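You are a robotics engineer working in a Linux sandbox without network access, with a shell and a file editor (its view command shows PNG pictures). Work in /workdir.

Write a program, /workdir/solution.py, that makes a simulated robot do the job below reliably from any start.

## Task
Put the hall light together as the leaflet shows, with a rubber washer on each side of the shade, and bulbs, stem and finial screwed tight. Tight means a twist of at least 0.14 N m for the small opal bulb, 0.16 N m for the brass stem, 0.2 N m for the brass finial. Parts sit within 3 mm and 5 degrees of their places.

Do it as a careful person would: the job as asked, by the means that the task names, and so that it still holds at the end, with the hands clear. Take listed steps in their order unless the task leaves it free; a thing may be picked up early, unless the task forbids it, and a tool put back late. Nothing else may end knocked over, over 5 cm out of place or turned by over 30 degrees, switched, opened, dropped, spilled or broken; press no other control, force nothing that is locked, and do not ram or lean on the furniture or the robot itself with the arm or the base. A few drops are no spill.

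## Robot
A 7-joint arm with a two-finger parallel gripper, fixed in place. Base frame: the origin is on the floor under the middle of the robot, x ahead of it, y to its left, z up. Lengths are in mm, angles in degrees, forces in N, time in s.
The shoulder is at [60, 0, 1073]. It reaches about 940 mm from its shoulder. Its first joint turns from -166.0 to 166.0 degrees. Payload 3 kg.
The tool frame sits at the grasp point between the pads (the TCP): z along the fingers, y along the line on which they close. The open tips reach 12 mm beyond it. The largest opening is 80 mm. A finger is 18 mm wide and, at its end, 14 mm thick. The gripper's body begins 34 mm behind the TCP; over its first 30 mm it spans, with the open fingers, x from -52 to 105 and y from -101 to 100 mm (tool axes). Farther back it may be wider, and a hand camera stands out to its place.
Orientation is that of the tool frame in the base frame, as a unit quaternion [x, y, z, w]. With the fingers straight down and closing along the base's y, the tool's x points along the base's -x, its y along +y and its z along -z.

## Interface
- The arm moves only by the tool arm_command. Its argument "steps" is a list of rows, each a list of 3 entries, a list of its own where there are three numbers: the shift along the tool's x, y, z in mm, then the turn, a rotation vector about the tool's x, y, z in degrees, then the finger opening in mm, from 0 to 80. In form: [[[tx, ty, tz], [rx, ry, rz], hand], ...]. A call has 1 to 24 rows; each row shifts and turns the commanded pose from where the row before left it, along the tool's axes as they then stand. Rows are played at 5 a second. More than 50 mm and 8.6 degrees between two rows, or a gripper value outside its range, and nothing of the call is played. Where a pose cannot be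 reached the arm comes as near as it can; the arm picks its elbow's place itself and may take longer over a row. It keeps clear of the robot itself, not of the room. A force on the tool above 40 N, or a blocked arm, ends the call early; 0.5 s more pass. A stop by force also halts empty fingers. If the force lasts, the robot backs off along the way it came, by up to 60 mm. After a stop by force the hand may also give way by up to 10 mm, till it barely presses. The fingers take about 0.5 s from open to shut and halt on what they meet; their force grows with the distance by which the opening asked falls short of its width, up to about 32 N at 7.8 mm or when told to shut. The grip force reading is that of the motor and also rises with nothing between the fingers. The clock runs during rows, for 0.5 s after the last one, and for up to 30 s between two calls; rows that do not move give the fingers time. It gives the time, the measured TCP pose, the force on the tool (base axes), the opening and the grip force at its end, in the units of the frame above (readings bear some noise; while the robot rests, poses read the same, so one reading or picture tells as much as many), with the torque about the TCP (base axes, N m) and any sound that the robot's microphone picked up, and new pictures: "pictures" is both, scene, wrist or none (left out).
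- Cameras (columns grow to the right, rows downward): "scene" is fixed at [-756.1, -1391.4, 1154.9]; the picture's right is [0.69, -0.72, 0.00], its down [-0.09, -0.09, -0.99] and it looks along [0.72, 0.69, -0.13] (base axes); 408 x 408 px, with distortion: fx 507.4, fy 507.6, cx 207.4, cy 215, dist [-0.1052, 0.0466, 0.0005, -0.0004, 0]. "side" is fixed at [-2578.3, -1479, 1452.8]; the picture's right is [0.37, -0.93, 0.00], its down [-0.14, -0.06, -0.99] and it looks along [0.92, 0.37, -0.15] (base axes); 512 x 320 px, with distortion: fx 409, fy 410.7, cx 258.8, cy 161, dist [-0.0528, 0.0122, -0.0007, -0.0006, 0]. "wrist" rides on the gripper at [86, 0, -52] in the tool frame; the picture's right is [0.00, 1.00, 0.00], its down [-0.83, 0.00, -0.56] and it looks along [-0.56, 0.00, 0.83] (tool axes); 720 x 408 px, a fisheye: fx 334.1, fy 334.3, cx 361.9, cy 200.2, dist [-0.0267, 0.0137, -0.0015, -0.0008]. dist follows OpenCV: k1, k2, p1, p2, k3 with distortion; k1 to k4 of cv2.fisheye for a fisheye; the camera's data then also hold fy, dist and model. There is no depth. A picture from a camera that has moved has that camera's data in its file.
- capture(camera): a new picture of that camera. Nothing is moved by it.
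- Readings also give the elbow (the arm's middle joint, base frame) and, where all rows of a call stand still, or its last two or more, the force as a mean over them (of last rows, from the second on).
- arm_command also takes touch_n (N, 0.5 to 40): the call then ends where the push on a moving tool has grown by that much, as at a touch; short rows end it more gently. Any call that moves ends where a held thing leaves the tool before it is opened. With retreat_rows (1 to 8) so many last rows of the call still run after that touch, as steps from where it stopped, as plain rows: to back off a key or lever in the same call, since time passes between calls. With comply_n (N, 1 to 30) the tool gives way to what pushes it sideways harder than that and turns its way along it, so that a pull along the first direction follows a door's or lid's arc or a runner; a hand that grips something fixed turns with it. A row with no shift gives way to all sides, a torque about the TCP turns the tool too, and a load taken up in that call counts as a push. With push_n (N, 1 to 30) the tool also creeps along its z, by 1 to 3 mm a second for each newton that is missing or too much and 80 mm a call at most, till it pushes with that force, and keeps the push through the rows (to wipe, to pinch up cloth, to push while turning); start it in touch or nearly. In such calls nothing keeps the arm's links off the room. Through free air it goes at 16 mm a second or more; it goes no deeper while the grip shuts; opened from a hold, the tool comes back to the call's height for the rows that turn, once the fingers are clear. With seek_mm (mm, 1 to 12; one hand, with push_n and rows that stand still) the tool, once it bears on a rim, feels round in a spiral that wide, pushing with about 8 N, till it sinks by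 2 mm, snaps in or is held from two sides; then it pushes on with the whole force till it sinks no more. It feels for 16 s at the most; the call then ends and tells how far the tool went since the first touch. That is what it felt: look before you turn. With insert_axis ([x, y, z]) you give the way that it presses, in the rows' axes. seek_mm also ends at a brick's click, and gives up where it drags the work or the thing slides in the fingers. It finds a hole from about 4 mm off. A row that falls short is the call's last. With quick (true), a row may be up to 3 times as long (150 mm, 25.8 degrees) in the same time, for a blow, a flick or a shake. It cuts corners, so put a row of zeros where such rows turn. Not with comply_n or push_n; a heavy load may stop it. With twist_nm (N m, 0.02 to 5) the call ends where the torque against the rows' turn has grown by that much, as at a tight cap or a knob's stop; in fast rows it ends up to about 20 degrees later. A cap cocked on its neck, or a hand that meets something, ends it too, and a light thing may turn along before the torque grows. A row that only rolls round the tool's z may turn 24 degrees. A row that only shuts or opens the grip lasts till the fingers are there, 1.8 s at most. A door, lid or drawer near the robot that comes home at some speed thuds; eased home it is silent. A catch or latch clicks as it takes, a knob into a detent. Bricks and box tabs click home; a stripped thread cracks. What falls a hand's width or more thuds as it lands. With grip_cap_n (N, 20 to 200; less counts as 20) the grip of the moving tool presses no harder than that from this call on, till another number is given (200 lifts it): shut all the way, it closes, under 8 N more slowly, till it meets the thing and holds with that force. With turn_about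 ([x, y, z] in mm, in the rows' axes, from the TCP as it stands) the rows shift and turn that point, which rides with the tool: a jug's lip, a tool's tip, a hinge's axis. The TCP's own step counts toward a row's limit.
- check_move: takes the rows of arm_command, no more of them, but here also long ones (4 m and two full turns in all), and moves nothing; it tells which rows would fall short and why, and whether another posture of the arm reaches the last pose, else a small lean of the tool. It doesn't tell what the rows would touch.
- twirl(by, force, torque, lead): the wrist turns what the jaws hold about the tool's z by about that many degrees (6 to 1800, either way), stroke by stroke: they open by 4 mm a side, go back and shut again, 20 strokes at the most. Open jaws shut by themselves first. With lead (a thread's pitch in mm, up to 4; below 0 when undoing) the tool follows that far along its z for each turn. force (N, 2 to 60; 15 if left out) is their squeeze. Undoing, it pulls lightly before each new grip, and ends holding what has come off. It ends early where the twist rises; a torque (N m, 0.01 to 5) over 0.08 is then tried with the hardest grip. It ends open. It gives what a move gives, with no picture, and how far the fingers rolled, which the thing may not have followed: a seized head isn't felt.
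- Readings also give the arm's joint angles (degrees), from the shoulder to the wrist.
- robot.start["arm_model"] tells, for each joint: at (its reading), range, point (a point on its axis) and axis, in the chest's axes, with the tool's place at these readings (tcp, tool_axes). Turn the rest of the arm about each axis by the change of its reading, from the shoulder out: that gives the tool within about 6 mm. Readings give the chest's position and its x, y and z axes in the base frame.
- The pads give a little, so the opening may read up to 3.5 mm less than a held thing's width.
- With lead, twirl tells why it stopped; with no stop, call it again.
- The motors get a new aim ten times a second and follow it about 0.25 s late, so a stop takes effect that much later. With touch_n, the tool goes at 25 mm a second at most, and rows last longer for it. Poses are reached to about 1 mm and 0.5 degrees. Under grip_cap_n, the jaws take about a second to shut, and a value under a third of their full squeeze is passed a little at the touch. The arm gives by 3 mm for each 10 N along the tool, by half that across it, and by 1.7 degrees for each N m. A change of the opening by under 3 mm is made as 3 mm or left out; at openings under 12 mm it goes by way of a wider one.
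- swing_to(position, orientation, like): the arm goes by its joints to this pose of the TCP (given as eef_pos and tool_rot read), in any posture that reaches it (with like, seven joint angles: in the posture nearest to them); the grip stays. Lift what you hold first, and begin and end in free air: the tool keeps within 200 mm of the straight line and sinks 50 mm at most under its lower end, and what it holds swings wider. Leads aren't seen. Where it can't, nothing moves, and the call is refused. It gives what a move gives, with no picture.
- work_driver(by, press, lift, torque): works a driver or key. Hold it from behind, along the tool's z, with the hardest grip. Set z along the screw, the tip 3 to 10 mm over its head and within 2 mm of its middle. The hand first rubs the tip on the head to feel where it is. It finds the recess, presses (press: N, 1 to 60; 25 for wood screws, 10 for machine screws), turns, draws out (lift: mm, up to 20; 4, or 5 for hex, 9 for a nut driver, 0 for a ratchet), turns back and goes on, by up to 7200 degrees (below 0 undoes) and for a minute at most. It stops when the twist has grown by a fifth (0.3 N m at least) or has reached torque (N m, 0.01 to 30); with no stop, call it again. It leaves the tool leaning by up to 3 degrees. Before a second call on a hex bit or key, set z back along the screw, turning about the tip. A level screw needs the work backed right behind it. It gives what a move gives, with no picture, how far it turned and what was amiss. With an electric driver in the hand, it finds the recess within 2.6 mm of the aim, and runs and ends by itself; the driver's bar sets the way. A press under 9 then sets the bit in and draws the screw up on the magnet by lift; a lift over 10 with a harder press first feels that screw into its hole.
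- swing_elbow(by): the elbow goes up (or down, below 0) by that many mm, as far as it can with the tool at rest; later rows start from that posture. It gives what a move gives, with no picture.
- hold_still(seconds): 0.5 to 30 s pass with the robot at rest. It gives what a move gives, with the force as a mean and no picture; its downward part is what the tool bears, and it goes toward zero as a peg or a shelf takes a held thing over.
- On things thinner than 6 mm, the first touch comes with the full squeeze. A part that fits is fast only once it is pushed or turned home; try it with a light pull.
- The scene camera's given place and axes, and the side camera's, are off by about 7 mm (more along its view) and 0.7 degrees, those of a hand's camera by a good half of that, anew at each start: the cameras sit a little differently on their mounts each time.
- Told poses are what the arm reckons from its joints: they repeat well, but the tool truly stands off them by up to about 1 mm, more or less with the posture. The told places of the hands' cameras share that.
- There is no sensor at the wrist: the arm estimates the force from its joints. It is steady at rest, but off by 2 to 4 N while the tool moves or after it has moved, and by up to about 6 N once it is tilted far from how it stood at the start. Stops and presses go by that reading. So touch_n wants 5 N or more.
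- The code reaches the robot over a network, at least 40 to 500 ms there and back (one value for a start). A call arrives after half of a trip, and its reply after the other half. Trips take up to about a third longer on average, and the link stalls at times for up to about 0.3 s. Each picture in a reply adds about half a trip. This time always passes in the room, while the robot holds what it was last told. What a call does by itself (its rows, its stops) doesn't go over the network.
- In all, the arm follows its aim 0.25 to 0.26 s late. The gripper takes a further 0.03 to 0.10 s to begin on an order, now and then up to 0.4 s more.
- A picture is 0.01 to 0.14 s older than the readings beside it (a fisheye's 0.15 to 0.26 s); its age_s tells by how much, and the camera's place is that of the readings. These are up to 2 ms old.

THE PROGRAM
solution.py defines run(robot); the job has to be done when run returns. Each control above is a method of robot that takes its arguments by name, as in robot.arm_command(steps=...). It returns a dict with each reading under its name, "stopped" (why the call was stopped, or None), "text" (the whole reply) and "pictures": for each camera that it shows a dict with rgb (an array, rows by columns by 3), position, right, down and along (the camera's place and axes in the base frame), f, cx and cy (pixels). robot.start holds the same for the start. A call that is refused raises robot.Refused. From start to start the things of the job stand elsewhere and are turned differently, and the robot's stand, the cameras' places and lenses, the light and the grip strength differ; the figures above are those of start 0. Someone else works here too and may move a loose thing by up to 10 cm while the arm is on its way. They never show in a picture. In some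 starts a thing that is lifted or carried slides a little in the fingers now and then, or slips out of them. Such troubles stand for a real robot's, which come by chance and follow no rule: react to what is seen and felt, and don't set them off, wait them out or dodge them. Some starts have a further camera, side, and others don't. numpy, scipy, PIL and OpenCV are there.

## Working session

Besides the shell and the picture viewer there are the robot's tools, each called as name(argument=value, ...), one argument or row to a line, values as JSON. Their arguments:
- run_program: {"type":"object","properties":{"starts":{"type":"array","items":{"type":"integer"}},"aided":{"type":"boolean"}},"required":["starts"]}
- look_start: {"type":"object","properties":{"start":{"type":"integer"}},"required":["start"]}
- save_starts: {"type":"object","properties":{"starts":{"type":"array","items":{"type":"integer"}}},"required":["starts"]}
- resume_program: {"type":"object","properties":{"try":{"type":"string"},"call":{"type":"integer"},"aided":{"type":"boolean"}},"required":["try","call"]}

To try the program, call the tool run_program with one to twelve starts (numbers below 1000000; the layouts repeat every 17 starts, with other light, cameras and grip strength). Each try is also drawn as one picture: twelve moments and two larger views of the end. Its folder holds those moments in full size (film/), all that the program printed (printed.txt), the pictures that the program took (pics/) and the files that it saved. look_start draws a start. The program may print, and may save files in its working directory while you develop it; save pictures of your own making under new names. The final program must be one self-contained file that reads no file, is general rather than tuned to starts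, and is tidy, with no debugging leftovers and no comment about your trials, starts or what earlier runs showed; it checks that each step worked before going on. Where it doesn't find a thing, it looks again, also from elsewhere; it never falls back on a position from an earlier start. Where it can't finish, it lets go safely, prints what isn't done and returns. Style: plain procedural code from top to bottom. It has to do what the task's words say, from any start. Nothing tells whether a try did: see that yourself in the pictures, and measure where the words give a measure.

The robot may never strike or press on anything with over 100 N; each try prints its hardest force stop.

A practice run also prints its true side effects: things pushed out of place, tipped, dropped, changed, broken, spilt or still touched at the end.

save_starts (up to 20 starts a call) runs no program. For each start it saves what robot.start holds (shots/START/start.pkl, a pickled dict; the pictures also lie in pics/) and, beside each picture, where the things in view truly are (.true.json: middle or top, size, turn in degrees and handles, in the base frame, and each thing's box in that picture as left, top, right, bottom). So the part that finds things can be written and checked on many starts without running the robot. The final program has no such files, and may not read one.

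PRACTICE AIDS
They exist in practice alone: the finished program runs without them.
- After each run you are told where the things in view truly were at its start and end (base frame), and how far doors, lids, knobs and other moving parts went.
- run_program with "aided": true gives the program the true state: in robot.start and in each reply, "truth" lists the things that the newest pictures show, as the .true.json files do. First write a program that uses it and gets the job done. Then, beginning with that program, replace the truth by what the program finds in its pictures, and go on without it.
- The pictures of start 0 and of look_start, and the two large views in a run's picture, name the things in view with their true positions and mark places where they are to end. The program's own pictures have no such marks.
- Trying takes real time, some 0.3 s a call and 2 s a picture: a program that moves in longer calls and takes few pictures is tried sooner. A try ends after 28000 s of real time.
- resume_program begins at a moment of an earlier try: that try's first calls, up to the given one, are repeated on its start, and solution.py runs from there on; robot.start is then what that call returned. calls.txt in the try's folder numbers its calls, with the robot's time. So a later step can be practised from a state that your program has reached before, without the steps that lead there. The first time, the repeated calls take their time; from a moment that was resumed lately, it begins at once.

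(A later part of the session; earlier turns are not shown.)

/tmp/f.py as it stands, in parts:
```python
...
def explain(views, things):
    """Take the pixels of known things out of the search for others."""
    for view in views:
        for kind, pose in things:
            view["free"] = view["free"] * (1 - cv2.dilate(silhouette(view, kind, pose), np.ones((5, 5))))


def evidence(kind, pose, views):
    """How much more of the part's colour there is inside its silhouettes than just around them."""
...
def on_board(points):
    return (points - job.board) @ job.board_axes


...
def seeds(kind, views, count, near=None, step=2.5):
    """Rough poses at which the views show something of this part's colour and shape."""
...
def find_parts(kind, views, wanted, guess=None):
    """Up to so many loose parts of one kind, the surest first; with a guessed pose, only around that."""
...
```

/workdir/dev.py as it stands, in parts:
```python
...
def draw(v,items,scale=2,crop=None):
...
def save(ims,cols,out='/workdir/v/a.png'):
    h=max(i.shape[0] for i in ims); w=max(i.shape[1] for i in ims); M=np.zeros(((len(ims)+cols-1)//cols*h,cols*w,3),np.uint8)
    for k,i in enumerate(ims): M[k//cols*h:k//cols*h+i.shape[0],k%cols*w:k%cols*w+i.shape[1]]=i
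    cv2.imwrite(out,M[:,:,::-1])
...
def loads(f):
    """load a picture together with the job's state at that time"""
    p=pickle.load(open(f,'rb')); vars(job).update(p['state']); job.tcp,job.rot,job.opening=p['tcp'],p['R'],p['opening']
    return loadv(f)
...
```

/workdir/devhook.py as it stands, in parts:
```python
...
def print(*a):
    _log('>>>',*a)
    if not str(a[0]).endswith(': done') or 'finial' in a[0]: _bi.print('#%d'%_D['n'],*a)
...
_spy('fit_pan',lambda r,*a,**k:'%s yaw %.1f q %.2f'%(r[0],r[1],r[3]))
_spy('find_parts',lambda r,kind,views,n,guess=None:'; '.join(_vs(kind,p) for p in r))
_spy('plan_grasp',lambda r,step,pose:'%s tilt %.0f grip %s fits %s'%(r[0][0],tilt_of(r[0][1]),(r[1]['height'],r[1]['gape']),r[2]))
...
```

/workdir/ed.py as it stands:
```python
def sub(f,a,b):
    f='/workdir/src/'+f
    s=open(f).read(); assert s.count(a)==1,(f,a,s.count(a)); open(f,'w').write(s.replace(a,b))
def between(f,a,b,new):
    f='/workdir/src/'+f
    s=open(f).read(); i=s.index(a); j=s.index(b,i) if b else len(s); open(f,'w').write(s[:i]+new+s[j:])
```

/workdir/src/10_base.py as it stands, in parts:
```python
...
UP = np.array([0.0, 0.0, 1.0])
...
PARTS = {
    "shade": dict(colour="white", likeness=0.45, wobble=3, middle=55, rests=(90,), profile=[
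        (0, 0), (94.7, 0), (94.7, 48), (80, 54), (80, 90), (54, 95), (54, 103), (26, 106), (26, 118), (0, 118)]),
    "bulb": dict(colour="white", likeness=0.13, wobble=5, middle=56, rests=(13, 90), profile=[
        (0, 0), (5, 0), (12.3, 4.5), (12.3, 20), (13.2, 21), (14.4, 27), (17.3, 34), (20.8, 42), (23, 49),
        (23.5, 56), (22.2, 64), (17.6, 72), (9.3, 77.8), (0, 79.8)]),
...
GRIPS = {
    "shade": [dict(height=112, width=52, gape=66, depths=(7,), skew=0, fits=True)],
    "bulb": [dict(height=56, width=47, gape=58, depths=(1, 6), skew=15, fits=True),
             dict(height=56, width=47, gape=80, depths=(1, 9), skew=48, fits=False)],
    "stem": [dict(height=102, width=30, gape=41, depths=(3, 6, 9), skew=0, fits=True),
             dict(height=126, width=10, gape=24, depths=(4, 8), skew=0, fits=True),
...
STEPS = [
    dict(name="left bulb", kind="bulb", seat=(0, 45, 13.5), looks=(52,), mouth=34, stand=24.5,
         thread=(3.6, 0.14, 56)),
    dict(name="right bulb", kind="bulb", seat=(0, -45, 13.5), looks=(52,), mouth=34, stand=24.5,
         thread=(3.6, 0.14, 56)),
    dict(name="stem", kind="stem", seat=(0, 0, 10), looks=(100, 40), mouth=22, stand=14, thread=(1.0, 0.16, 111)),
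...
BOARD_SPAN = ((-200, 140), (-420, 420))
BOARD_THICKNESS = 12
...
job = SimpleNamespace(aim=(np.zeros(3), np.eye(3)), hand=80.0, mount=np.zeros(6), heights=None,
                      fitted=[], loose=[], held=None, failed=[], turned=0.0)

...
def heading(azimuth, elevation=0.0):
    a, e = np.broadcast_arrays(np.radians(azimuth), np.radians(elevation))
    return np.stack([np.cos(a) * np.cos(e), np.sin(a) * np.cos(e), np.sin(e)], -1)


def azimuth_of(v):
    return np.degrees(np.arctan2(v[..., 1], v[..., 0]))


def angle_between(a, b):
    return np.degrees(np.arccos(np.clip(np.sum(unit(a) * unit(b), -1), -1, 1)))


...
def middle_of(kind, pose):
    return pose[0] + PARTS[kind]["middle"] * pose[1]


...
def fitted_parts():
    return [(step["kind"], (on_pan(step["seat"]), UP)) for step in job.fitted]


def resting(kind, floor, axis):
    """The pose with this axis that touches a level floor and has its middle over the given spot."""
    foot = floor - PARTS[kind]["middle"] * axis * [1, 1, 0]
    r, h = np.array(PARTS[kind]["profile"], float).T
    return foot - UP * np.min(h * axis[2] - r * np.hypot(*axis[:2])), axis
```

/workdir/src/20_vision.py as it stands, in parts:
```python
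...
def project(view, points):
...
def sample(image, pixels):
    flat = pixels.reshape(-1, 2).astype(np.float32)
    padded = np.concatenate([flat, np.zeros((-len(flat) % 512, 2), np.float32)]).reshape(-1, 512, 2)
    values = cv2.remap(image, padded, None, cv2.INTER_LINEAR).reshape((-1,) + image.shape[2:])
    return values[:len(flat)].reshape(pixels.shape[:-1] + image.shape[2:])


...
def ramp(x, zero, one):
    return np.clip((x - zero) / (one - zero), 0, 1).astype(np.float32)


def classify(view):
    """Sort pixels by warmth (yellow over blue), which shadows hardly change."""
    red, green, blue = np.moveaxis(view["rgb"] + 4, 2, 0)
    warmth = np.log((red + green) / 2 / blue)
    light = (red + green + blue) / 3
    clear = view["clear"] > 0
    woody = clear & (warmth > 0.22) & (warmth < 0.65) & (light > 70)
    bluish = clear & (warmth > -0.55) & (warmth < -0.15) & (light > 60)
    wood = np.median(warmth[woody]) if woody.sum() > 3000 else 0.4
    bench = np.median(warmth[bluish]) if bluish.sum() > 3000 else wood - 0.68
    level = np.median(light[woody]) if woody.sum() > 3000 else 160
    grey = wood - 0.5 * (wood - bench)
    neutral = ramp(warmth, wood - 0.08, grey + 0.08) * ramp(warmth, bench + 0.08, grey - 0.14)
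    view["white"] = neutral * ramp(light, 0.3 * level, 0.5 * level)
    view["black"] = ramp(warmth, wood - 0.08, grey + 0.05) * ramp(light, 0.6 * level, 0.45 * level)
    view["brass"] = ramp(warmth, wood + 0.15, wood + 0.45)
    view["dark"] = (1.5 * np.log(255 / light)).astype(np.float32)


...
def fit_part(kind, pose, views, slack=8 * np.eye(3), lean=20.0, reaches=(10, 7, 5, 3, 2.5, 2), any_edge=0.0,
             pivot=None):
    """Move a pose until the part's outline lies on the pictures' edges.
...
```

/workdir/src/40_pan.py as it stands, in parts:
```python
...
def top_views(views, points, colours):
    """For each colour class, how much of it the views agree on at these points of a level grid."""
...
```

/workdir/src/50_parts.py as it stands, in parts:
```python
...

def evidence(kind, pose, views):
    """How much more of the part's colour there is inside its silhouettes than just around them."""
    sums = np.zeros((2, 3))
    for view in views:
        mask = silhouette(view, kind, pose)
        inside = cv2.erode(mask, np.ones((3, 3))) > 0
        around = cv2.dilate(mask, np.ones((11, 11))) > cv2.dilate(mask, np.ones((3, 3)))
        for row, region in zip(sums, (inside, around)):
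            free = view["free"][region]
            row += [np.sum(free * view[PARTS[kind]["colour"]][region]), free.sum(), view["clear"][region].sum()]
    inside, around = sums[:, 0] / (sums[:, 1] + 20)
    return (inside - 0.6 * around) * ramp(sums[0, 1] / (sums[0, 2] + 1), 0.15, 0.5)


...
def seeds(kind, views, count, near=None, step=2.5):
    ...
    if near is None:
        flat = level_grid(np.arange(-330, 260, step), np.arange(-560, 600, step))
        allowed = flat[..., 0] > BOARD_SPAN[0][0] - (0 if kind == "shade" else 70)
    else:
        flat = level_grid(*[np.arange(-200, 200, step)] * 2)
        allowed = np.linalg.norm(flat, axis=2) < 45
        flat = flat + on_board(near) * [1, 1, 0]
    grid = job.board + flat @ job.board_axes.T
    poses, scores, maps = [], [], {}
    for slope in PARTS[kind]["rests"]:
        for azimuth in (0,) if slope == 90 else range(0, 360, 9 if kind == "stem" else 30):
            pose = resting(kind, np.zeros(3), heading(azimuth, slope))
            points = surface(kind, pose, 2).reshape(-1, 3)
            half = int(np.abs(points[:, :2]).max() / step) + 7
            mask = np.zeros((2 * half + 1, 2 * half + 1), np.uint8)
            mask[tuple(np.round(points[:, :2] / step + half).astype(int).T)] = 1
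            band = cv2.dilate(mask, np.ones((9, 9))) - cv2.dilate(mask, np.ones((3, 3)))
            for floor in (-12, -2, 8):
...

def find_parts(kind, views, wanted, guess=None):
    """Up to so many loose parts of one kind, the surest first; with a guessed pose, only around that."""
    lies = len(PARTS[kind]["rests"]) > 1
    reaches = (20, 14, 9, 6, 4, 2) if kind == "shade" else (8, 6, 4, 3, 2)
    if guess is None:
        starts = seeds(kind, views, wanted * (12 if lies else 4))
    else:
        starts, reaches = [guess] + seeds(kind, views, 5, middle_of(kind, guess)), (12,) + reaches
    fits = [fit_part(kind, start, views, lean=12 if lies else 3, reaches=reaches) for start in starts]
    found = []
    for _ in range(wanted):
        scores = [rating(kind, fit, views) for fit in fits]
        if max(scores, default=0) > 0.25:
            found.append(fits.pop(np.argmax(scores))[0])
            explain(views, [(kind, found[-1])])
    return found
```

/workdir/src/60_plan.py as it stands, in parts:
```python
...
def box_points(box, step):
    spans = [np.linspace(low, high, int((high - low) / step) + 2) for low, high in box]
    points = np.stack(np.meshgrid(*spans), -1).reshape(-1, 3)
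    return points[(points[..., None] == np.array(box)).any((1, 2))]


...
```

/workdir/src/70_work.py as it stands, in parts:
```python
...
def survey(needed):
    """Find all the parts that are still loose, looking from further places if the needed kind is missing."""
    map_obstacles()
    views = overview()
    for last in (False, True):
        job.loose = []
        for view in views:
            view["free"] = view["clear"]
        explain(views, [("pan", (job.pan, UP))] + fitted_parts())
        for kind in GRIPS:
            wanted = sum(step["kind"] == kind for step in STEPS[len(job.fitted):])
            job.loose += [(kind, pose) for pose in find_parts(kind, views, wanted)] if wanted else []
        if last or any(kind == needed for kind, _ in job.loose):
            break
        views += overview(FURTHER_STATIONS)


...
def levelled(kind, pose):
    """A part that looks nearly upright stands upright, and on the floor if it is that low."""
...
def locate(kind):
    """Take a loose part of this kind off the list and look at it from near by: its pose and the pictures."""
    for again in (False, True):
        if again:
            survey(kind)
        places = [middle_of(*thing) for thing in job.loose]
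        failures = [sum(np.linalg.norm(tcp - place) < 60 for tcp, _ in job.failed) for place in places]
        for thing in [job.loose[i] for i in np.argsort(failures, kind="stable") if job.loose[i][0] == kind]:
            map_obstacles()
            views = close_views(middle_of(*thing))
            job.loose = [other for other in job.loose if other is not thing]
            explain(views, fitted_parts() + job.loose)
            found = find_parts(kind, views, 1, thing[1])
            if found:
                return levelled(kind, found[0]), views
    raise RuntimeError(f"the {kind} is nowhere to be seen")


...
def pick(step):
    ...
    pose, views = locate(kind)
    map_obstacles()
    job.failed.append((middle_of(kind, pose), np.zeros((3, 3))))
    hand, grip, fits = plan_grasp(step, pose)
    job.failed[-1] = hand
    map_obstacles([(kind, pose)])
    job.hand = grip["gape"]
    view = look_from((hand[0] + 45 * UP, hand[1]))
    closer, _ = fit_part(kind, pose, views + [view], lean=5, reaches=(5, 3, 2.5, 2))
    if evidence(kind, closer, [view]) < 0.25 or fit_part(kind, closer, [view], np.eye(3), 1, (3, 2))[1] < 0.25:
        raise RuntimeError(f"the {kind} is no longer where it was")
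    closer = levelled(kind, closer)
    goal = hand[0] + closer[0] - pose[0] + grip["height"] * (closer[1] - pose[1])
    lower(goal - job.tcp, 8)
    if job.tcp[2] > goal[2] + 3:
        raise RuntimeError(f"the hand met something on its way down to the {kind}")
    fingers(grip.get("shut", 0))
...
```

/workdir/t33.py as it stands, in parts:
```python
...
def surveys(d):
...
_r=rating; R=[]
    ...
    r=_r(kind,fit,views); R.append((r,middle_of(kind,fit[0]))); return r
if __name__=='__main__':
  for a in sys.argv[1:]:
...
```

```bash
cd /workdir && sed -i "s/^if __name__=='__main__':/import dev; dev.rating=rating\nif __name__=='__main__':/" t33.py && cat > sv.sh <<'EOF'
(python3 t33.py $(ls -d runs/027_* | sed 's/$/:all/') > /tmp/a.txt & python3 t33.py runs/026_start{102,104,107,109,111,113} runs/024_start{1,3,6,8,9,10,11,12,14,15} > /tmp/b.txt; wait); cat /tmp/a.txt /tmp/b.txt
EOF
bash sv.sh
```

```text
027_start112 0 5 5s sh 0.96 bu 0.84 bu 0.74 (0.21) st 0.78 (0.20) di 0.77 (0.16) fi 0.77 wa 0.73 wa 0.71 (0.29)
027_start200 0 5 5s sh 0.78 bu 0.85 bu 0.83 (0.21) st 0.76 (0.29) di 0.71 fi 0.74 wa 0.68 wa 0.64
027_start200 1 5 5s sh 0.78 bu 0.91 bu 0.81 (0.20) st 0.74 (0.29) di 0.72 (0.15) fi 0.76 wa 0.68 MISS washer
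027_start200 2 5 4s sh 0.78 st 0.78 (0.30) di 0.74 fi 0.77 wa 0.67 wa 0.64
027_start200 3 5 4s sh 0.78 st 0.67 (0.29) di 0.76 fi 0.76 wa 0.66 wa 0.63
027_start200 4 5 1s di 0.73 (0.26) fi 0.80 (0.16) wa 0.63 (0.38)
027_start200 5 5 1s di 0.73 (0.31) fi 0.77 (0.31) wa 0.64 (0.56)
027_start200 6 5 1s di 0.76 (0.29) fi 0.76 (0.26) wa 0.64 (0.44)
027_start201 0 5 5s sh 0.80 bu 0.72 bu 0.68 (0.21) st 0.38 (0.18) di 0.74 (0.30) fi 0.48 (0.29) wa 0.68 wa 0.65 (0.30)
027_start201 1 5 4s sh 0.79 st 0.66 (0.25) di 0.73 (0.28) fi 0.48 (0.28) wa 0.68 wa 0.66 (0.32)
027_start201 2 5 1s fi 0.30 (0.18)
027_start201 3 5 1s MISS finial (0.19)
027_start201 4 5 1s fi 0.28 OFF18 [ 422. -675.  755.] (0.28)
027_start201 5 5 1s MISS finial (0.22)
027_start201 6 5 1s fi 0.27 OFF17 [ 422. -675.  755.] (0.25)
027_start201 7 5 1s fi 0.31
027_start201 8 5 1s MISS finial (0.18)
027_start201 9 5 1s fi 0.29 OFF107 [ 321. -708.  753.] (0.26)
027_start201 10 5 1s fi 0.28
027_start202 0 5 5s sh 0.83 bu 0.85 bu 0.83 (0.25) st 0.64 (0.19) di 0.78 (0.34) fi 0.82 (0.32) wa 0.75 wa 0.73 (0.41)
027_start203 0 5 5s sh 0.87 bu 0.86 bu 0.83 (0.28) st 0.71 (0.22) di 0.79 fi 0.37 wa 0.72 wa 0.69
027_start204 0 5 5s sh 0.80 bu 0.84 bu 0.77 (0.22) st 0.77 (0.17) di 0.74 (0.26) fi 0.61 (0.24) wa 0.72 wa 0.69 (0.32)
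027_start205 0 5 5s sh 0.97 bu 0.89 bu 0.77 (0.24) st 0.59 (0.21) di 0.76 (0.24) fi 0.73 (0.24) wa 0.72 wa 0.67 (0.53)
027_start206 0 5 5s sh 0.86 bu 0.82 bu 0.68 (0.22) st 0.72 (0.26) di 0.74 (0.31) fi 0.87 (0.24) wa 0.73 wa 0.71 (0.41)
027_start207 0 5 5s sh 0.85 bu 0.74 bu 0.60 (0.23) st 0.86 (0.25) di 0.74 (0.24) fi 0.39 (0.23) wa 0.67 wa 0.66 (0.28)
027_start207 1 5 2s sh 0.86 di 0.74 (0.25) fi 0.48 (0.24) wa 0.61 (0.30)
027_start208 0 5 5s sh 0.94 bu 0.89 bu 0.84 st 0.76 di 0.80 (0.36) fi 0.81 (0.34) wa 0.68 wa 0.67 (0.29)
027_start208 1 5 2s sh 0.94 di 0.75 (0.38) fi 0.76 (0.33) wa 0.68 wa 0.63 (0.32)
027_start208 2 5 2s sh 0.95 di 0.72 (0.35) fi 0.81 (0.32) wa 0.65 wa 0.62 (0.33)
027_start208 3 5 1s di 0.76 (0.37) fi 0.83 (0.33) wa 0.74 (0.60)
027_start208 4 5 1s di 0.80 (0.36) fi 0.80 (0.34) wa 0.76 (0.45)
027_start208 5 5 1s di 0.78 (0.33) fi 0.80 (0.30) wa 0.73 (0.57)
027_start209 0 5 5s sh 0.88 bu 0.82 bu 0.75 (0.18) st 0.73 (0.20) di 0.73 (0.26) fi 0.78 (0.19) wa 0.68 wa 0.65 (0.20)
027_start209 1 5 1s fi 0.79 (0.28)
027_start210 0 5 5s sh 0.89 bu 0.92 bu 0.71 (0.25) st 0.72 (0.24) di 0.74 (0.33) fi 0.83 (0.32) wa 0.74 wa 0.72 (0.24)
026_start102 0 5 5s sh 0.81 bu 0.86 bu 0.74 (0.18) st 0.81 (0.18) di 0.76 (0.26) fi 0.67 (0.24) wa 0.74 wa 0.72 (0.22)
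026_start104 0 5 5s sh 0.86 bu 0.81 bu 0.70 (0.16) st 0.73 (0.24) di 0.77 (0.28) fi 0.87 (0.22) wa 0.71 wa 0.68 (0.41)
026_start107 0 5 5s sh 0.89 bu 0.82 bu 0.79 (0.18) st 0.78 di 0.71 fi 0.87 (0.22) wa 0.69 wa 0.67 (0.19)
026_start109 0 5 5s sh 0.84 bu 0.86 bu 0.74 (0.16) st 0.88 (0.39) di 0.79 (0.23) fi 0.84 (0.23) wa 0.72 wa 0.45 OFF662 [842. 251. 752.] (0.44)
026_start111 0 5 5s sh 0.78 bu 0.90 bu 0.83 (0.16) st 0.70 (0.22) di 0.76 (0.28) fi 0.85 (0.27) wa 0.70 wa 0.67 (0.29)
026_start113 0 5 5s sh 0.90 bu 0.82 bu 0.75 (0.18) st 0.64 (0.18) di 0.77 fi 0.46 wa 0.67 wa 0.62 (0.23)
024_start1 0 5 5s sh 0.96 bu 0.89 bu 0.73 (0.22) st 0.62 (0.21) di 0.77 (0.32) fi 0.71 (0.30) wa 0.73 wa 0.70 (0.31)
024_start3 0 5 5s sh 0.90 bu 0.79 bu 0.64 (0.22) st 0.93 (0.28) di 0.76 (0.28) fi 0.49 (0.30) wa 0.73 wa 0.71 (0.50)
024_start6 0 5 5s sh 0.90 bu 0.91 bu 0.70 (0.23) st 0.76 (0.29) di 0.77 (0.28) fi 0.88 (0.24) wa 0.75 wa 0.73 (0.35)
024_start8 0 5 5s sh 0.85 bu 0.82 bu 0.81 (0.21) st 0.66 (0.18) di 0.78 (0.29) fi 0.84 (0.19) wa 0.72 wa 0.68 (0.43)
024_start9 0 5 5s sh 0.81 bu 0.86 bu 0.81 (0.17) st 0.70 (0.23) di 0.74 (0.32) fi 0.76 (0.30) wa 0.69 wa 0.66 (0.40)
024_start10 0 5 5s sh 0.95 bu 0.84 bu 0.74 (0.21) st 0.74 di 0.77 (0.15) fi 0.77 wa 0.73 wa 0.71
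024_start11 0 5 5s sh 0.90 bu 0.79 bu 0.75 (0.22) st 0.71 (0.27) di 0.77 fi 0.49 wa 0.73 wa 0.71 (0.19)
024_start12 0 5 5s sh 0.83 bu 0.81 bu 0.79 OFF7 [571. 680. 766.] (0.21) st 0.61 (0.20) di 0.78 (0.23) fi 0.79 (0.24) wa 0.68 wa 0.65 (0.17)
024_start14 0 5 5s sh 0.83 bu 0.73 bu 0.68 (0.25) st 0.41 (0.18) di 0.76 (0.27) fi 0.72 (0.22) wa 0.72 wa 0.70 (0.29)
024_start15 0 5 5s sh 0.81 bu 0.88 bu 0.84 (0.22) st 0.67 (0.21) di 0.80 (0.29) fi 0.83 (0.24) wa 0.75 wa 0.74 (0.51)
```

```bash
cd /workdir && cat > t34.py <<'EOF'
from t33 import *
import dev
F=[]
def rating(kind,fit,views):
    r=_r(kind,fit,views); F.append((r,fit[0])); return r
from t33 import _r
dev.rating=rating
ims=[]
for a in sys.argv[2:]:
    d,_,k=a.partition(':'); d='runs/'+d; ns,lines=surveys(d)[int(k or 0)]
    vs=[loads(d+'/p%03d.pkl'%n) for n in ns]; job.fitted=STEPS[:len(job.fitted)]
    explain(vs,[('pan',(job.pan,UP))]+fitted_parts())
    for kind in GRIPS:
        n=sum(s['kind']==kind for s in STEPS[len(job.fitted):])
        if not n: continue
        F.clear(); f=find_parts(kind,vs,n)
        if kind==sys.argv[1]:
            r,p=max([x for x in F if all(np.linalg.norm(x[1][0]-q[0])>60 for q in f)],key=lambda x:x[0])
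            v=min(vs,key=lambda v:np.linalg.norm(v['eye']-p[0])+1000*(1-sample(v['clear'],project(v,p[0][None]))[0]))
            print(a,'%.2f'%r,on_board(p[0])); ims.append(draw(v,[(kind,p)],2,(200,200)))
save(ims,5)
EOF
python3 t34.py washer 027_start200:5 027_start205 027_start208:3 024_start3 024_start15 026_start109 027_start202 027_start206 024_start8 026_start104
```

```text
027_start200:5 0.56 [ 183.68 -439.19   -2.18]
027_start205 0.53 [ 181.55 -438.68   -2.54]
027_start208:3 0.60 [ 182.56 -440.48   -1.29]
024_start3 0.50 [ 181.38 -438.22   -2.59]
024_start15 0.51 [ 182.98 -440.64   -1.49]
026_start109 0.44 [-30.17 188.74  11.19]
027_start202 0.41 [ 179.69 -440.02   -3.42]
027_start206 0.41 [ 181.27 -437.19   -3.23]
024_start8 0.43 [ 184.01 -438.06   -3.1 ]
026_start104 0.41 [ 185.26 -440.99   -3.65]
```

View /workdir/v/a.png

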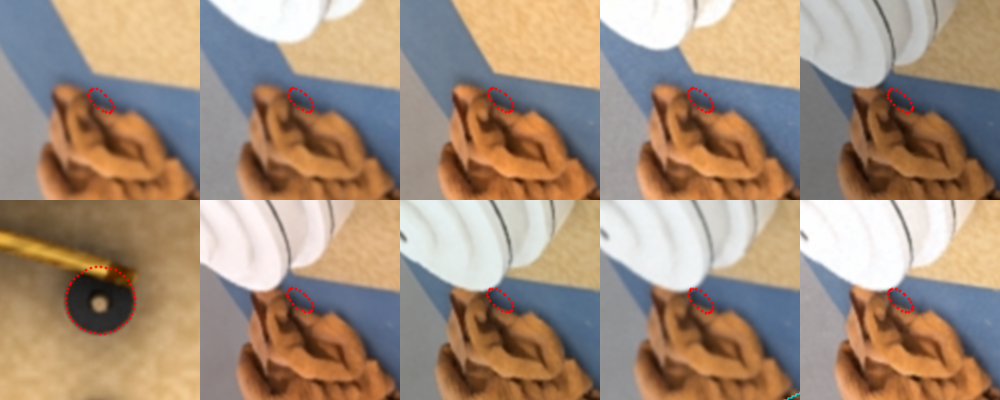

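```bash
cd /workdir && python3 - <<'EOF'
from ed import *
sub('50_parts.py','''    poses, scores, maps = [], [], {}
''','''    # A patch of colour too large for a brass part is something else, and its folds and shadows deceive.
    clutter = cv2.blur(top_views(views, grid, ("brass",))[0], (28, 28)) > 0.55
    allowed &= cv2.dilate(np.uint8(clutter), np.ones((45, 45))) == 0
    poses, scores, maps = [], [], {}
''')
EOF
bash sv.sh | cut -c1-150 | awk 'NR%2==1 || /start201/'
```

```text
027_start112 0 5 5s sh 0.96 bu 0.84 bu 0.74 (0.21) st 0.78 (0.18) di 0.77 (0.16) fi 0.77 wa 0.73 wa 0.71 (0.29)
027_start200 1 5 5s sh 0.78 bu 0.91 bu 0.81 (0.20) st 0.74 (0.29) di 0.72 fi 0.76 wa 0.68 MISS washer
027_start200 3 5 4s sh 0.78 st 0.67 (0.29) di 0.76 fi 0.76 (0.16) wa 0.66 wa 0.63
027_start200 5 5 2s di 0.73 fi 0.77 wa 0.64
027_start201 0 5 5s sh 0.80 bu 0.72 bu 0.68 (0.21) st 0.38 (0.18) di 0.74 fi 0.48 wa 0.68 wa 0.65
027_start201 1 5 4s sh 0.79 st 0.66 (0.25) di 0.73 fi 0.48 wa 0.68 wa 0.66
027_start201 2 5 1s MISS finial (0.17)
027_start201 3 5 1s MISS finial
027_start201 4 5 1s MISS finial (0.22)
027_start201 5 5 1s MISS finial
027_start201 6 5 1s MISS finial (0.19)
027_start201 7 5 1s MISS finial
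027_start201 8 5 1s MISS finial
027_start201 9 5 1s MISS finial (0.19)
027_start201 10 5 1s MISS finial (0.18)
027_start203 0 5 6s sh 0.87 bu 0.86 bu 0.83 (0.28) st 0.71 (0.22) di 0.79 fi 0.37 wa 0.72 wa 0.69
027_start205 0 5 5s sh 0.97 bu 0.89 bu 0.77 (0.24) st 0.59 (0.21) di 0.76 (0.16) fi 0.73 wa 0.72 wa 0.67
027_start207 0 5 5s sh 0.85 bu 0.74 bu 0.60 (0.23) st 0.86 (0.25) di 0.74 fi 0.39 wa 0.67 wa 0.66
027_start208 0 5 5s sh 0.94 bu 0.89 bu 0.84 st 0.76 di 0.80 (0.16) fi 0.81 wa 0.68 wa 0.67
027_start208 2 5 2s sh 0.95 di 0.72 (0.15) fi 0.81 wa 0.65 wa 0.62
027_start208 4 5 2s di 0.80 (0.16) fi 0.80 wa 0.76
027_start209 0 5 5s sh 0.88 bu 0.82 bu 0.75 (0.18) st 0.73 di 0.73 fi 0.78 (0.16) wa 0.68 wa 0.65 (0.20)
027_start210 0 5 5s sh 0.89 bu 0.92 bu 0.71 (0.25) st 0.72 (0.24) di 0.74 fi 0.83 wa 0.74 wa 0.72
026_start104 0 5 5s sh 0.86 bu 0.81 bu 0.70 (0.16) st 0.73 (0.24) di 0.77 (0.15) fi 0.87 wa 0.71 wa 0.68
026_start109 0 5 5s sh 0.84 bu 0.86 bu 0.74 (0.16) st 0.88 (0.39) di 0.79 fi 0.84 wa 0.72 wa 0.44
026_start113 0 5 5s sh 0.90 bu 0.82 bu 0.75 (0.18) st 0.64 (0.18) di 0.77 fi 0.46 wa 0.67 wa 0.62 (0.23)
024_start3 0 5 5s sh 0.90 bu 0.79 bu 0.64 (0.22) st 0.93 (0.28) di 0.76 fi 0.49 wa 0.73 wa 0.71
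024_start8 0 5 5s sh 0.85 bu 0.82 bu 0.81 (0.22) st 0.66 di 0.78 fi 0.84 wa 0.72 wa 0.68 (0.16)
024_start10 0 5 5s sh 0.95 bu 0.84 bu 0.74 (0.21) st 0.74 di 0.77 (0.15) fi 0.77 wa 0.73 wa 0.71
024_start12 0 5 5s sh 0.83 bu 0.81 bu 0.79 OFF7 [571. 680. 766.] (0.21) st 0.61 di 0.78 fi 0.79 wa 0.68 wa 0.65
024_start15 0 5 5s sh 0.81 bu 0.88 bu 0.84 (0.22) st 0.67 (0.21) di 0.80 fi 0.83 wa 0.75 wa 0.74
```

```bash
cd /workdir && cat > t29.py <<'EOF'
from dev import *
d='runs/027_start201/'
def boost(views):
    for v in views:
        red, green, blue = np.moveaxis(v["rgb"] + 4, 2, 0)
        warmth = np.log((red + green) / 2 / blue)
        mask=np.ones(warmth.shape,np.uint8)
        rim=np.vstack([box_points(((-204,144),(-424,424),(z,z)),20) for z in (-12,0)])
        rim=rim[(abs(rim[:,1])>423)|(abs(rim[:,0]+30)>173)]
        P=project(v,job.board+rim@job.board_axes.T)
        cv2.fillConvexPoly(mask,cv2.convexHull(P.astype(np.int32)),0)
        v['brass']=np.maximum(v['brass'],mask*ramp(warmth,0.1,0.4))
for ns in ((247,249,251,253,255),(261,263,265,267,269,271,273,275,278,280)):
  for b in (0,1):
    views=[loads(d+'p%03d.pkl'%n) for n in ns]
    if b: boost(views)
    explain(views, [("pan", (job.pan, UP))] + fitted_parts())
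    S=seeds('finial',views,12)+[resting('finial',np.array([867,85,740.]),heading(a,-21)) for a in (-5,25)]
    for s in S:
        f=fit_part('finial',s,views,lean=12,reaches=(8,6,4,3,2)); r=rating('finial',f,views)
        if r>.1 or s[0][0]>850: print(middle_of('finial',s),'%.0f'%azimuth_of(s[1]),'->',middle_of('finial',f[0]),'az %.0f t %.0f q %.2f ev %.2f rating %.2f'%(azimuth_of(f[0][1]),angle_between(f[0][1],UP),f[1],evidence('finial',f[0],views),r))
    print()
EOF
python3 t29.py
```

```text
[864.53  82.93 755.63] -45 -> [868.15  84.46 757.57] az -1 t 4 q 0.29 ev 0.31 rating 0.05
[866.3   77.63 754.2 ] 75 -> [872.33  78.68 753.01] az 75 t 106 q 0.45 ev 0.37 rating 0.17
[869.83  84.7  754.2 ] -165 -> [868.78  85.14 753.3 ] az -154 t 122 q 0.29 ev 0.38 rating 0.11
[866.3  84.7 754.2] -45 -> [870.64  85.24 752.39] az -42 t 114 q 0.28 ev 0.37 rating 0.10
[868.07  82.93 754.2 ] 135 -> [869.15  85.08 754.43] az 135 t 114 q 0.28 ev 0.36 rating 0.10
[1096.13   45.94  774.2 ] 135 -> [1095.33   53.04  771.95] az 136 t 113 q 0.20 ev 0.26 rating 0.03
[1092.59   49.47  774.2 ] -135 -> [1095.25   48.91  777.98] az -134 t 111 q 0.18 ev 0.21 rating 0.02
[1090.82   54.78  774.2 ] -45 -> [1091.22   58.    774.99] az -48 t 109 q 0.26 ev 0.36 rating 0.05
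[1090.83   47.71  774.2 ] 15 -> [1089.85   48.01  770.78] az 15 t 111 q 0.17 ev 0.20 rating 0.02
[1092.6    45.94  774.2 ] 75 -> [1094.13   45.5   779.51] az 74 t 110 q 0.18 ev 0.26 rating 0.02
[867.    85.   754.57] -5 -> [872.28  84.98 756.72] az -7 t 110 q 0.31 ev 0.31 rating 0.10
[867.    85.   754.57] 25 -> [870.24  85.31 754.59] az 26 t 112 q 0.34 ev 0.38 rating 0.13

[868.07  82.93 755.63] -45 -> [869.54  84.07 753.46] az -138 t 1 q 0.54 ev 0.72 rating 0.31
[873.37  84.7  754.2 ] -165 -> [870.84  84.28 753.93] az -160 t 121 q 0.66 ev 0.79 rating 0.52
[868.07  79.39 754.2 ] 75 -> [865.78  79.27 755.21] az 75 t 99 q 0.90 ev 0.87 rating 0.78
[866.3  84.7 754.2] -15 -> [867.57  84.59 753.56] az -6 t 115 q 0.72 ev 0.81 rating 0.59
[868.07  86.47 754.2 ] -75 -> [871.58  84.12 751.36] az -69 t 117 q 0.45 ev 0.71 rating 0.30
[ 619.15 -491.74  774.2 ] -135 -> [ 620.13 -490.58  776.86] az -129 t 112 q 0.49 ev 0.43 rating 0.10
[ 721.61 -367.94  774.2 ] 135 -> [ 717.43 -364.53  773.33] az 135 t 112 q 0.38 ev 0.53 rating 0.10
[ 718.07 -364.4   774.2 ] -75 -> [ 716.01 -362.52  773.78] az -77 t 111 q 0.42 ev 0.50 rating 0.11
[867.    85.   754.57] -5 -> [868.63  84.8  753.54] az -1 t 116 q 0.74 ev 0.81 rating 0.60
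[867.    85.   754.57] 25 -> [870.36  84.13 752.79] az 27 t 117 q 0.73 ev 0.83 rating 0.61

[866.3   84.7  755.63] -45 -> [869.72  85.71 753.68] az 24 t 12 q 0.37 ev 0.38 rating 0.13
[866.3   77.63 754.2 ] 75 -> [868.25  76.31 755.13] az 80 t 103 q 0.39 ev 0.43 rating 0.17
[871.6   86.47 754.2 ] -135 -> [869.07  85.09 752.56] az -139 t 125 q 0.36 ev 0.41 rating 0.13
[866.3  84.7 754.2] -45 -> [870.15  85.77 751.35] az -42 t 117 q 0.34 ev 0.41 rating 0.13
[869.83  84.7  754.2 ] 165 -> [869.32  85.85 748.72] az 171 t 125 q 0.39 ev 0.39 rating 0.09
[867.    85.   754.57] -5 -> [869.39  85.32 752.88] az 1 t 113 q 0.40 ev 0.42 rating 0.17
[867.    85.   754.57] 25 -> [869.96  85.15 753.78] az 22 t 112 q 0.39 ev 0.41 rating 0.16

[868.07  82.93 755.63] -45 -> [869.76  84.9  749.63] az -146 t 24 q 0.70 ev 0.82 rating 0.58
[868.07  79.39 754.2 ] 75 -> [867.5   78.58 753.84] az 83 t 93 q 0.94 ev 0.91 rating 0.85
[871.6   86.47 754.2 ] -135 -> [870.28  84.86 752.74] az -142 t 114 q 0.65 ev 0.79 rating 0.51
[866.3  84.7 754.2] -15 -> [868.39  85.22 752.67] az -7 t 113 q 0.65 ev 0.79 rating 0.51
[869.83  84.7  754.2 ] 165 -> [871.31  84.91 752.06] az -175 t 111 q 0.55 ev 0.75 rating 0.41
[ 679.22 -435.14  774.2 ] 45 -> [ 674.62 -430.25  787.77] az 45 t 105 q 0.48 ev 0.53 rating 0.13
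[ 723.38 -369.7   774.2 ] 135 -> [ 718.56 -364.87  773.15] az 136 t 113 q 0.42 ev 0.54 rating 0.11
[ 728.68 -371.47  765.63] -45 -> [ 723.48 -368.9   778.  ] az -49 t 9 q 0.57 ev 0.53 rating 0.15
[ 721.61 -364.4   774.2 ] -105 -> [ 717.1  -362.04  773.57] az -93 t 112 q 0.42 ev 0.50 rating 0.10
[ 719.84 -366.17  774.2 ] -45 -> [ 714.7  -361.11  775.14] az -44 t 113 q 0.50 ev 0.51 rating 0.13
[ 718.07 -367.94  774.2 ] 15 -> [ 716.01 -362.83  773.78] az 9 t 115 q 0.45 ev 0.50 rating 0.11
[867.    85.   754.57] -5 -> [869.01  85.14 752.61] az -3 t 116 q 0.68 ev 0.80 rating 0.54
[867.    85.   754.57] 25 -> [870.06  83.98 751.5 ] az 39 t 126 q 0.76 ev 0.85 rating 0.51
```

```bash
cd /workdir && python3 - <<'EOF'
from ed import *
sub('20_vision.py','''    view["dark"] =''','''    view["warm"] = ramp(warmth, grey + 0.05, wood)
    view["dark"] =''')
sub('50_parts.py','''def evidence(''','''def prepare(views, things):
    """Ready views for a search. Beside the board there is no wood, so any warm colour may be brass there."""
    edge = box_points(np.array([*BOARD_SPAN, (-BOARD_THICKNESS, 0)]) + [-4, 4], 20)
    for view in views:
        beside = np.ones(view["clear"].shape, np.uint8)
        pixels = project(view, job.board + edge @ job.board_axes.T)
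        cv2.fillConvexPoly(beside, cv2.convexHull(pixels.astype(np.int32)), 0)
        view["brass"], view["free"] = np.maximum(view["brass"], beside * view["warm"]), view["clear"]
    explain(views, things)


def evidence(''')
between('50_parts.py','def find_parts(',None,'''def find_parts(kind, views, wanted, guess=None, least=0.25):
    """Up to so many loose parts of one kind, the surest first; with a guessed pose, only around that."""
    lies = len(PARTS[kind]["rests"]) > 1
    reaches = (20, 14, 9, 6, 4, 2) if kind == "shade" else (8, 6, 4, 3, 2)
    if guess is None:
        starts = seeds(kind, views, wanted * (12 if lies else 4))
    else:
        starts, reaches = [guess] + seeds(kind, views, 5, middle_of(kind, guess)), (12,) + reaches
    fits = [fit_part(kind, start, views, lean=12 if lies else 3, reaches=reaches) for start in starts]
    found = []
    for _ in range(wanted):
        scores = np.array([rating(kind, fit, views) for fit in fits])
        doubts = [sum(np.linalg.norm(middle_of(kind, fit[0]) - spot) < 30 for spot in job.decoys) for fit in fits]
        if np.any(scores > least):
            found.append(fits.pop(np.argmax(scores * (scores > least) * 0.5 ** np.array(doubts)))[0])
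            explain(views, [(kind, found[-1])])
    return found
''')
sub('10_base.py','failed=[], turned=0.0)','failed=[], decoys=[], turned=0.0)')
sub('70_work.py','''        for view in views:
            view["free"] = view["clear"]
        explain(views, [("pan", (job.pan, UP))] + fitted_parts())
        for kind in GRIPS:
            wanted = sum(step["kind"] == kind for step in STEPS[len(job.fitted):])
            job.loose += [(kind, pose) for pose in find_parts(kind, views, wanted)] if wanted else []
''','''        prepare(views, [("pan", (job.pan, UP))] + fitted_parts())
        for kind in GRIPS:
            wanted = sum(step["kind"] == kind for step in STEPS[len(job.fitted):])
            least = 0.12 if last and kind == needed else 0.25
            job.loose += [(kind, pose) for pose in find_parts(kind, views, wanted, None, least)] if wanted else []
''')
sub('70_work.py','''            explain(views, fitted_parts() + job.loose)
''','''            prepare(views, fitted_parts() + job.loose)
''')
sub('70_work.py','''                return levelled(kind, found[0]), views
''','''                return levelled(kind, found[0]), views
            job.decoys.append(middle_of(*thing))
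''')
sub('70_work.py','''    closer, _ = fit_part(kind, pose, views + [view]''','''    prepare([view], [])
    closer, _ = fit_part(kind, pose, views + [view]''')
EOF
sed -i "s/explain(vs,\[('pan'/prepare(vs,[('pan'/" t33.py; sed -i "s/lambda r,kind,views,n,guess=None:/lambda r,kind,*a:/" devhook.py; bash sv.sh | cut -c1-150 | awk 'NR%3==1 || /start20[137]|MISS|OFF/'
```

```text
027_start112 0 5 6s sh 0.96 bu 0.84 bu 0.74 (0.21) st 0.82 (0.20) di 0.77 (0.16) fi 0.77 wa 0.73 wa 0.71 (0.29)
027_start200 1 5 6s sh 0.78 bu 0.91 bu 0.81 (0.20) st 0.74 (0.29) di 0.72 fi 0.76 wa 0.68 MISS washer
027_start200 2 5 4s sh 0.78 st 0.78 (0.30) di 0.74 fi 0.77 wa 0.67 wa 0.64
027_start200 5 5 2s di 0.73 fi 0.77 wa 0.64
027_start201 0 5 6s sh 0.80 bu 0.72 bu 0.68 (0.21) st 0.59 (0.20) di 0.74 fi 0.85 wa 0.68 wa 0.65
027_start201 1 5 4s sh 0.79 st 0.72 (0.27) di 0.73 fi 0.87 wa 0.68 wa 0.66
027_start201 2 5 1s fi 0.75 OFF882 [869.  89. 754.]
027_start201 3 5 1s fi 0.76 OFF999 [869.  89. 753.]
027_start201 4 5 1s fi 0.71 OFF889 [869.  91. 752.]
027_start201 5 5 1s fi 0.74 OFF999 [869.  90. 754.]
027_start201 6 5 1s fi 0.69 OFF890 [871.  91. 750.]
027_start201 7 5 1s fi 0.76 OFF886 [869.  89. 753.]
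027_start201 8 5 1s fi 0.72 OFF999 [870.  90. 752.]
027_start201 9 5 1s fi 0.65 OFF887 [870.  91. 752.]
027_start201 10 5 1s fi 0.78 OFF886 [869.  89. 754.]
027_start203 0 5 5s sh 0.87 bu 0.86 bu 0.83 (0.28) st 0.71 (0.22) di 0.79 fi 0.79 (0.24) wa 0.72 wa 0.69
027_start204 0 5 5s sh 0.80 bu 0.84 bu 0.77 (0.22) st 0.78 (0.17) di 0.74 fi 0.61 wa 0.72 wa 0.69
027_start207 0 5 5s sh 0.85 bu 0.74 bu 0.60 (0.23) st 0.86 (0.25) di 0.74 fi 0.81 (0.17) wa 0.67 wa 0.66
027_start207 1 5 2s sh 0.86 di 0.74 (0.17) fi 0.85 (0.18) wa 0.61
027_start208 1 5 2s sh 0.94 di 0.75 (0.16) fi 0.76 wa 0.68 wa 0.63
027_start208 4 5 2s di 0.80 (0.16) fi 0.80 wa 0.76
027_start209 1 5 1s fi 0.79
026_start104 0 5 5s sh 0.86 bu 0.81 bu 0.70 (0.16) st 0.73 (0.24) di 0.77 (0.15) fi 0.87 wa 0.71 wa 0.68
026_start111 0 5 5s sh 0.78 bu 0.90 bu 0.83 (0.16) st 0.70 (0.22) di 0.76 fi 0.85 wa 0.70 wa 0.67
024_start3 0 5 6s sh 0.90 bu 0.79 bu 0.64 (0.22) st 0.93 (0.28) di 0.76 fi 0.86 wa 0.73 wa 0.71
024_start9 0 5 5s sh 0.81 bu 0.86 bu 0.81 (0.17) st 0.70 (0.23) di 0.74 (0.16) fi 0.76 wa 0.69 wa 0.66
024_start12 0 5 5s sh 0.83 bu 0.81 bu 0.79 OFF7 [571. 680. 766.] (0.21) st 0.74 di 0.78 fi 0.79 wa 0.68 wa 0.65
```

```bash
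cd /workdir && ls && wc -l src/* && cat b.sh && cat devhook.py
```

```text
__pycache__
b.sh
cal4.npy
dev.py
devhook.py
e1.py
ed.py
fit0.py
fit1.py
found.pkl
geo.py
kin.py
last.sh
lg.sh
lib0.py
m.py
mkres.py
mont.py
pics
runs
shots
solution.py
solution_dev.bak
src
src_old1
src_old2
src_old3
start0
sv.sh
t1.py
t10.py
t11.py
t12.py
t13.py
t14.py
t15.py
t16.py
t17.py
t18.py
t19.py
t2.py
t20.py
t21.py
t22.py
t23.py
t24.py
t25.py
t26.py
t27.py
t28.py
t29.py
t3.py
t30.py
t31.py
t32.py
t33.py
t34.py
t4.py
t5.py
t6.py
t7.py
t8.py
t9.py
truth.py
v
x.py
  185 src/10_base.py
  195 src/20_vision.py
  139 src/30_arm.py
  196 src/40_pan.py
  119 src/50_parts.py
  201 src/60_plan.py
  330 src/70_work.py
 1365 total
cd /workdir; cat src/[1-8]*.py devhook.py > solution.py; python3 -m py_compile solution.py


# ---- development hooks
import pickle as _pk, types as _ty, time as _tm, traceback as _tb, builtins as _bi
np.set_printoptions(suppress=True,precision=1,linewidth=200)
_D=dict(n=0,pic=0,last={},truth=[],t0=_tm.time())
_SKIP=('time_s','eef_pos','tool_rot','wrist_force','ft_torque','opening','grasp_force','joint angles','elbow','chest position','chest axes','pictures','mean force',"joints allow a turn about the tool's z of")
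def _log(*a):
    with open('log.txt','a') as f: _bi.print(*a,file=f)
def print(*a):
    _log('>>>',*a)
    if not str(a[0]).endswith(': done') or 'finial' in a[0]: _bi.print('#%d'%_D['n'],*a)
def _state():
    return {k:v for k,v in vars(job).items() if k not in ('robot','heights','reply')}
def _wrap(robot):
    print=_log
    def mk(name):
        def f(**kw):
            _D['n']+=1
            try: r=getattr(robot,name)(**kw)
            except robot.Refused as e:
                print('#%d REFUSED'%_D['n'],name,e); raise
            o={k:(len(v) if k=='steps' else v) for k,v in kw.items() if k not in('position','orientation','like')}
            extra=[l[:110] for l in r['text'].split('\n') if l.split(':')[0] not in _SKIP]
            if 'eef_pos' in r and name!='capture':
                _D['r']=r
                R=Rotation.from_quat(r['tool_rot']).as_matrix()
                print('#%d %.0fs'%(_D['n'],r['time_s']),name[:5],*o.values(),'h',kw['steps'][-1][2] if 'steps' in kw else '',r['eef_pos'],'tilt %.0f'%angle_between(R[:,2],-UP),'F',r['wrist_force'],'op',r['opening'],'J',[round(j) for j in r['joint angles']],extra or '')
            elif name!='capture': print('#%d'%_D['n'],name,extra)
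            if r.get('pictures') and 'wrist' in r['pictures']:
                p=dict(r['pictures']['wrist']); q=_D['r']; p.update(tcp=np.array(q['eef_pos']),R=Rotation.from_quat(q['tool_rot']).as_matrix(),opening=q['opening'],truth=r.get('truth'),mount=job.mount.copy(),state=_state())
                _pk.dump(p,open('p%03d.pkl'%_D['n'],'wb'))
                ch=[]; _D['truth']=r.get('truth') or []
                for t in _D['truth']:
                    if 'yaw' not in t or t['name'].split()[-1] not in PARTS: continue
                    k=(t['name'],tuple(t['centre']),t['tilt'])
                    if k not in _D['last']: ch.append('%s %s y%d t%d'%(t['name'].split()[-1],[int(c) for c in t['centre']],t['yaw'],t['tilt']))
                    _D['last'][k]=1
                print('#%d picture'%_D['n'],'; '.join(ch))
            return r
        return f
    _D['r']=robot.start
    return _ty.SimpleNamespace(start=robot.start,Refused=robot.Refused,**{n:mk(n) for n in ('arm_command','capture','check_move','twirl','swing_to','swing_elbow','hold_still')})
def _vs(kind,pose):
    c=pose[0]+pose[1]*PARTS[kind]['profile'][-1][1]/2
    ts=[t for t in _D['truth'] if t['name'].endswith(kind) and 'tilt' in t]
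    s='%s %s t%.0f'%(kind,c,angle_between(pose[1],UP))
    if ts:
        t=min(ts,key=lambda t:np.linalg.norm(t['centre']-c)); s+=' ERR %s t%.0f'%(c-t['centre'],angle_between(pose[1],UP)-t['tilt'])
    return s
def _spy(name,show):
    g=globals(); f=g[name]
    def w(*a,**k):
        r=f(*a,**k)
        try: _log('   ',name,show(r,*a,**k))
        except Exception as e: _log('   ',name,'LOGFAIL',repr(e))
        return r
    g[name]=w
_spy('fit_pan',lambda r,*a,**k:'%s yaw %.1f q %.2f'%(r[0],r[1],r[3]))
_spy('find_parts',lambda r,kind,*a:'; '.join(_vs(kind,p) for p in r))
_spy('plan_grasp',lambda r,step,pose:'%s tilt %.0f grip %s fits %s'%(r[0][0],tilt_of(r[0][1]),(r[1]['height'],r[1]['gape']),r[2]))
_spy('sight_held',lambda r,view:'slide %.1f ax %s q %.2f'%(r[0],r[1]*57.3,_D['fit'][1]))
_spy('follow_held',lambda r,view:'local mid %s ax %s '%(middle_of(job.held.kind,job.held.local),job.held.local[1]*57.3)+_vs(job.held.kind,in_room(hand_now(),job.held.local)))
_spy('pick',lambda r,step:'local mid %s ax %s '%(middle_of(job.held.kind,job.held.local),job.held.local[1]*57.3)+_vs(job.held.kind,in_room(hand_now(),job.held.local)))
_spy('lower',lambda r,gap,force:'%s %s'%(r,'foot %s'%(in_room(hand_now(),job.held.local)[0]-job.pan) if job.held else ''))
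_fp=fit_part
def fit_part(*a,**k):
    r=_fp(*a,**k); _D['fit']=r; return r
_spy('seen_at',lambda r,step,views,h:'%s q %.2f ev %.2f %s'%(r and round(r,1),_D['fit'][1],evidence(step['kind'],_D['fit'][0],views),_vs(step['kind'],_D['fit'][0])))
_fs=fit_step
def fit_step(step):
    _log('=== step',step['name'],'at call',_D['n'],'real %.0f'%(_tm.time()-_D['t0']))
    _pk.dump(_state(),open('state%d.pkl'%len(job.fitted),'wb'))
    _fs(step)
ATTEMPTS=4
_run=run
def run(robot):
    try: _run(_wrap(robot))
    except Exception:
        _log(_tb.format_exc()); raise
    _log('END real %.0f'%(_tm.time()-_D['t0']))
```

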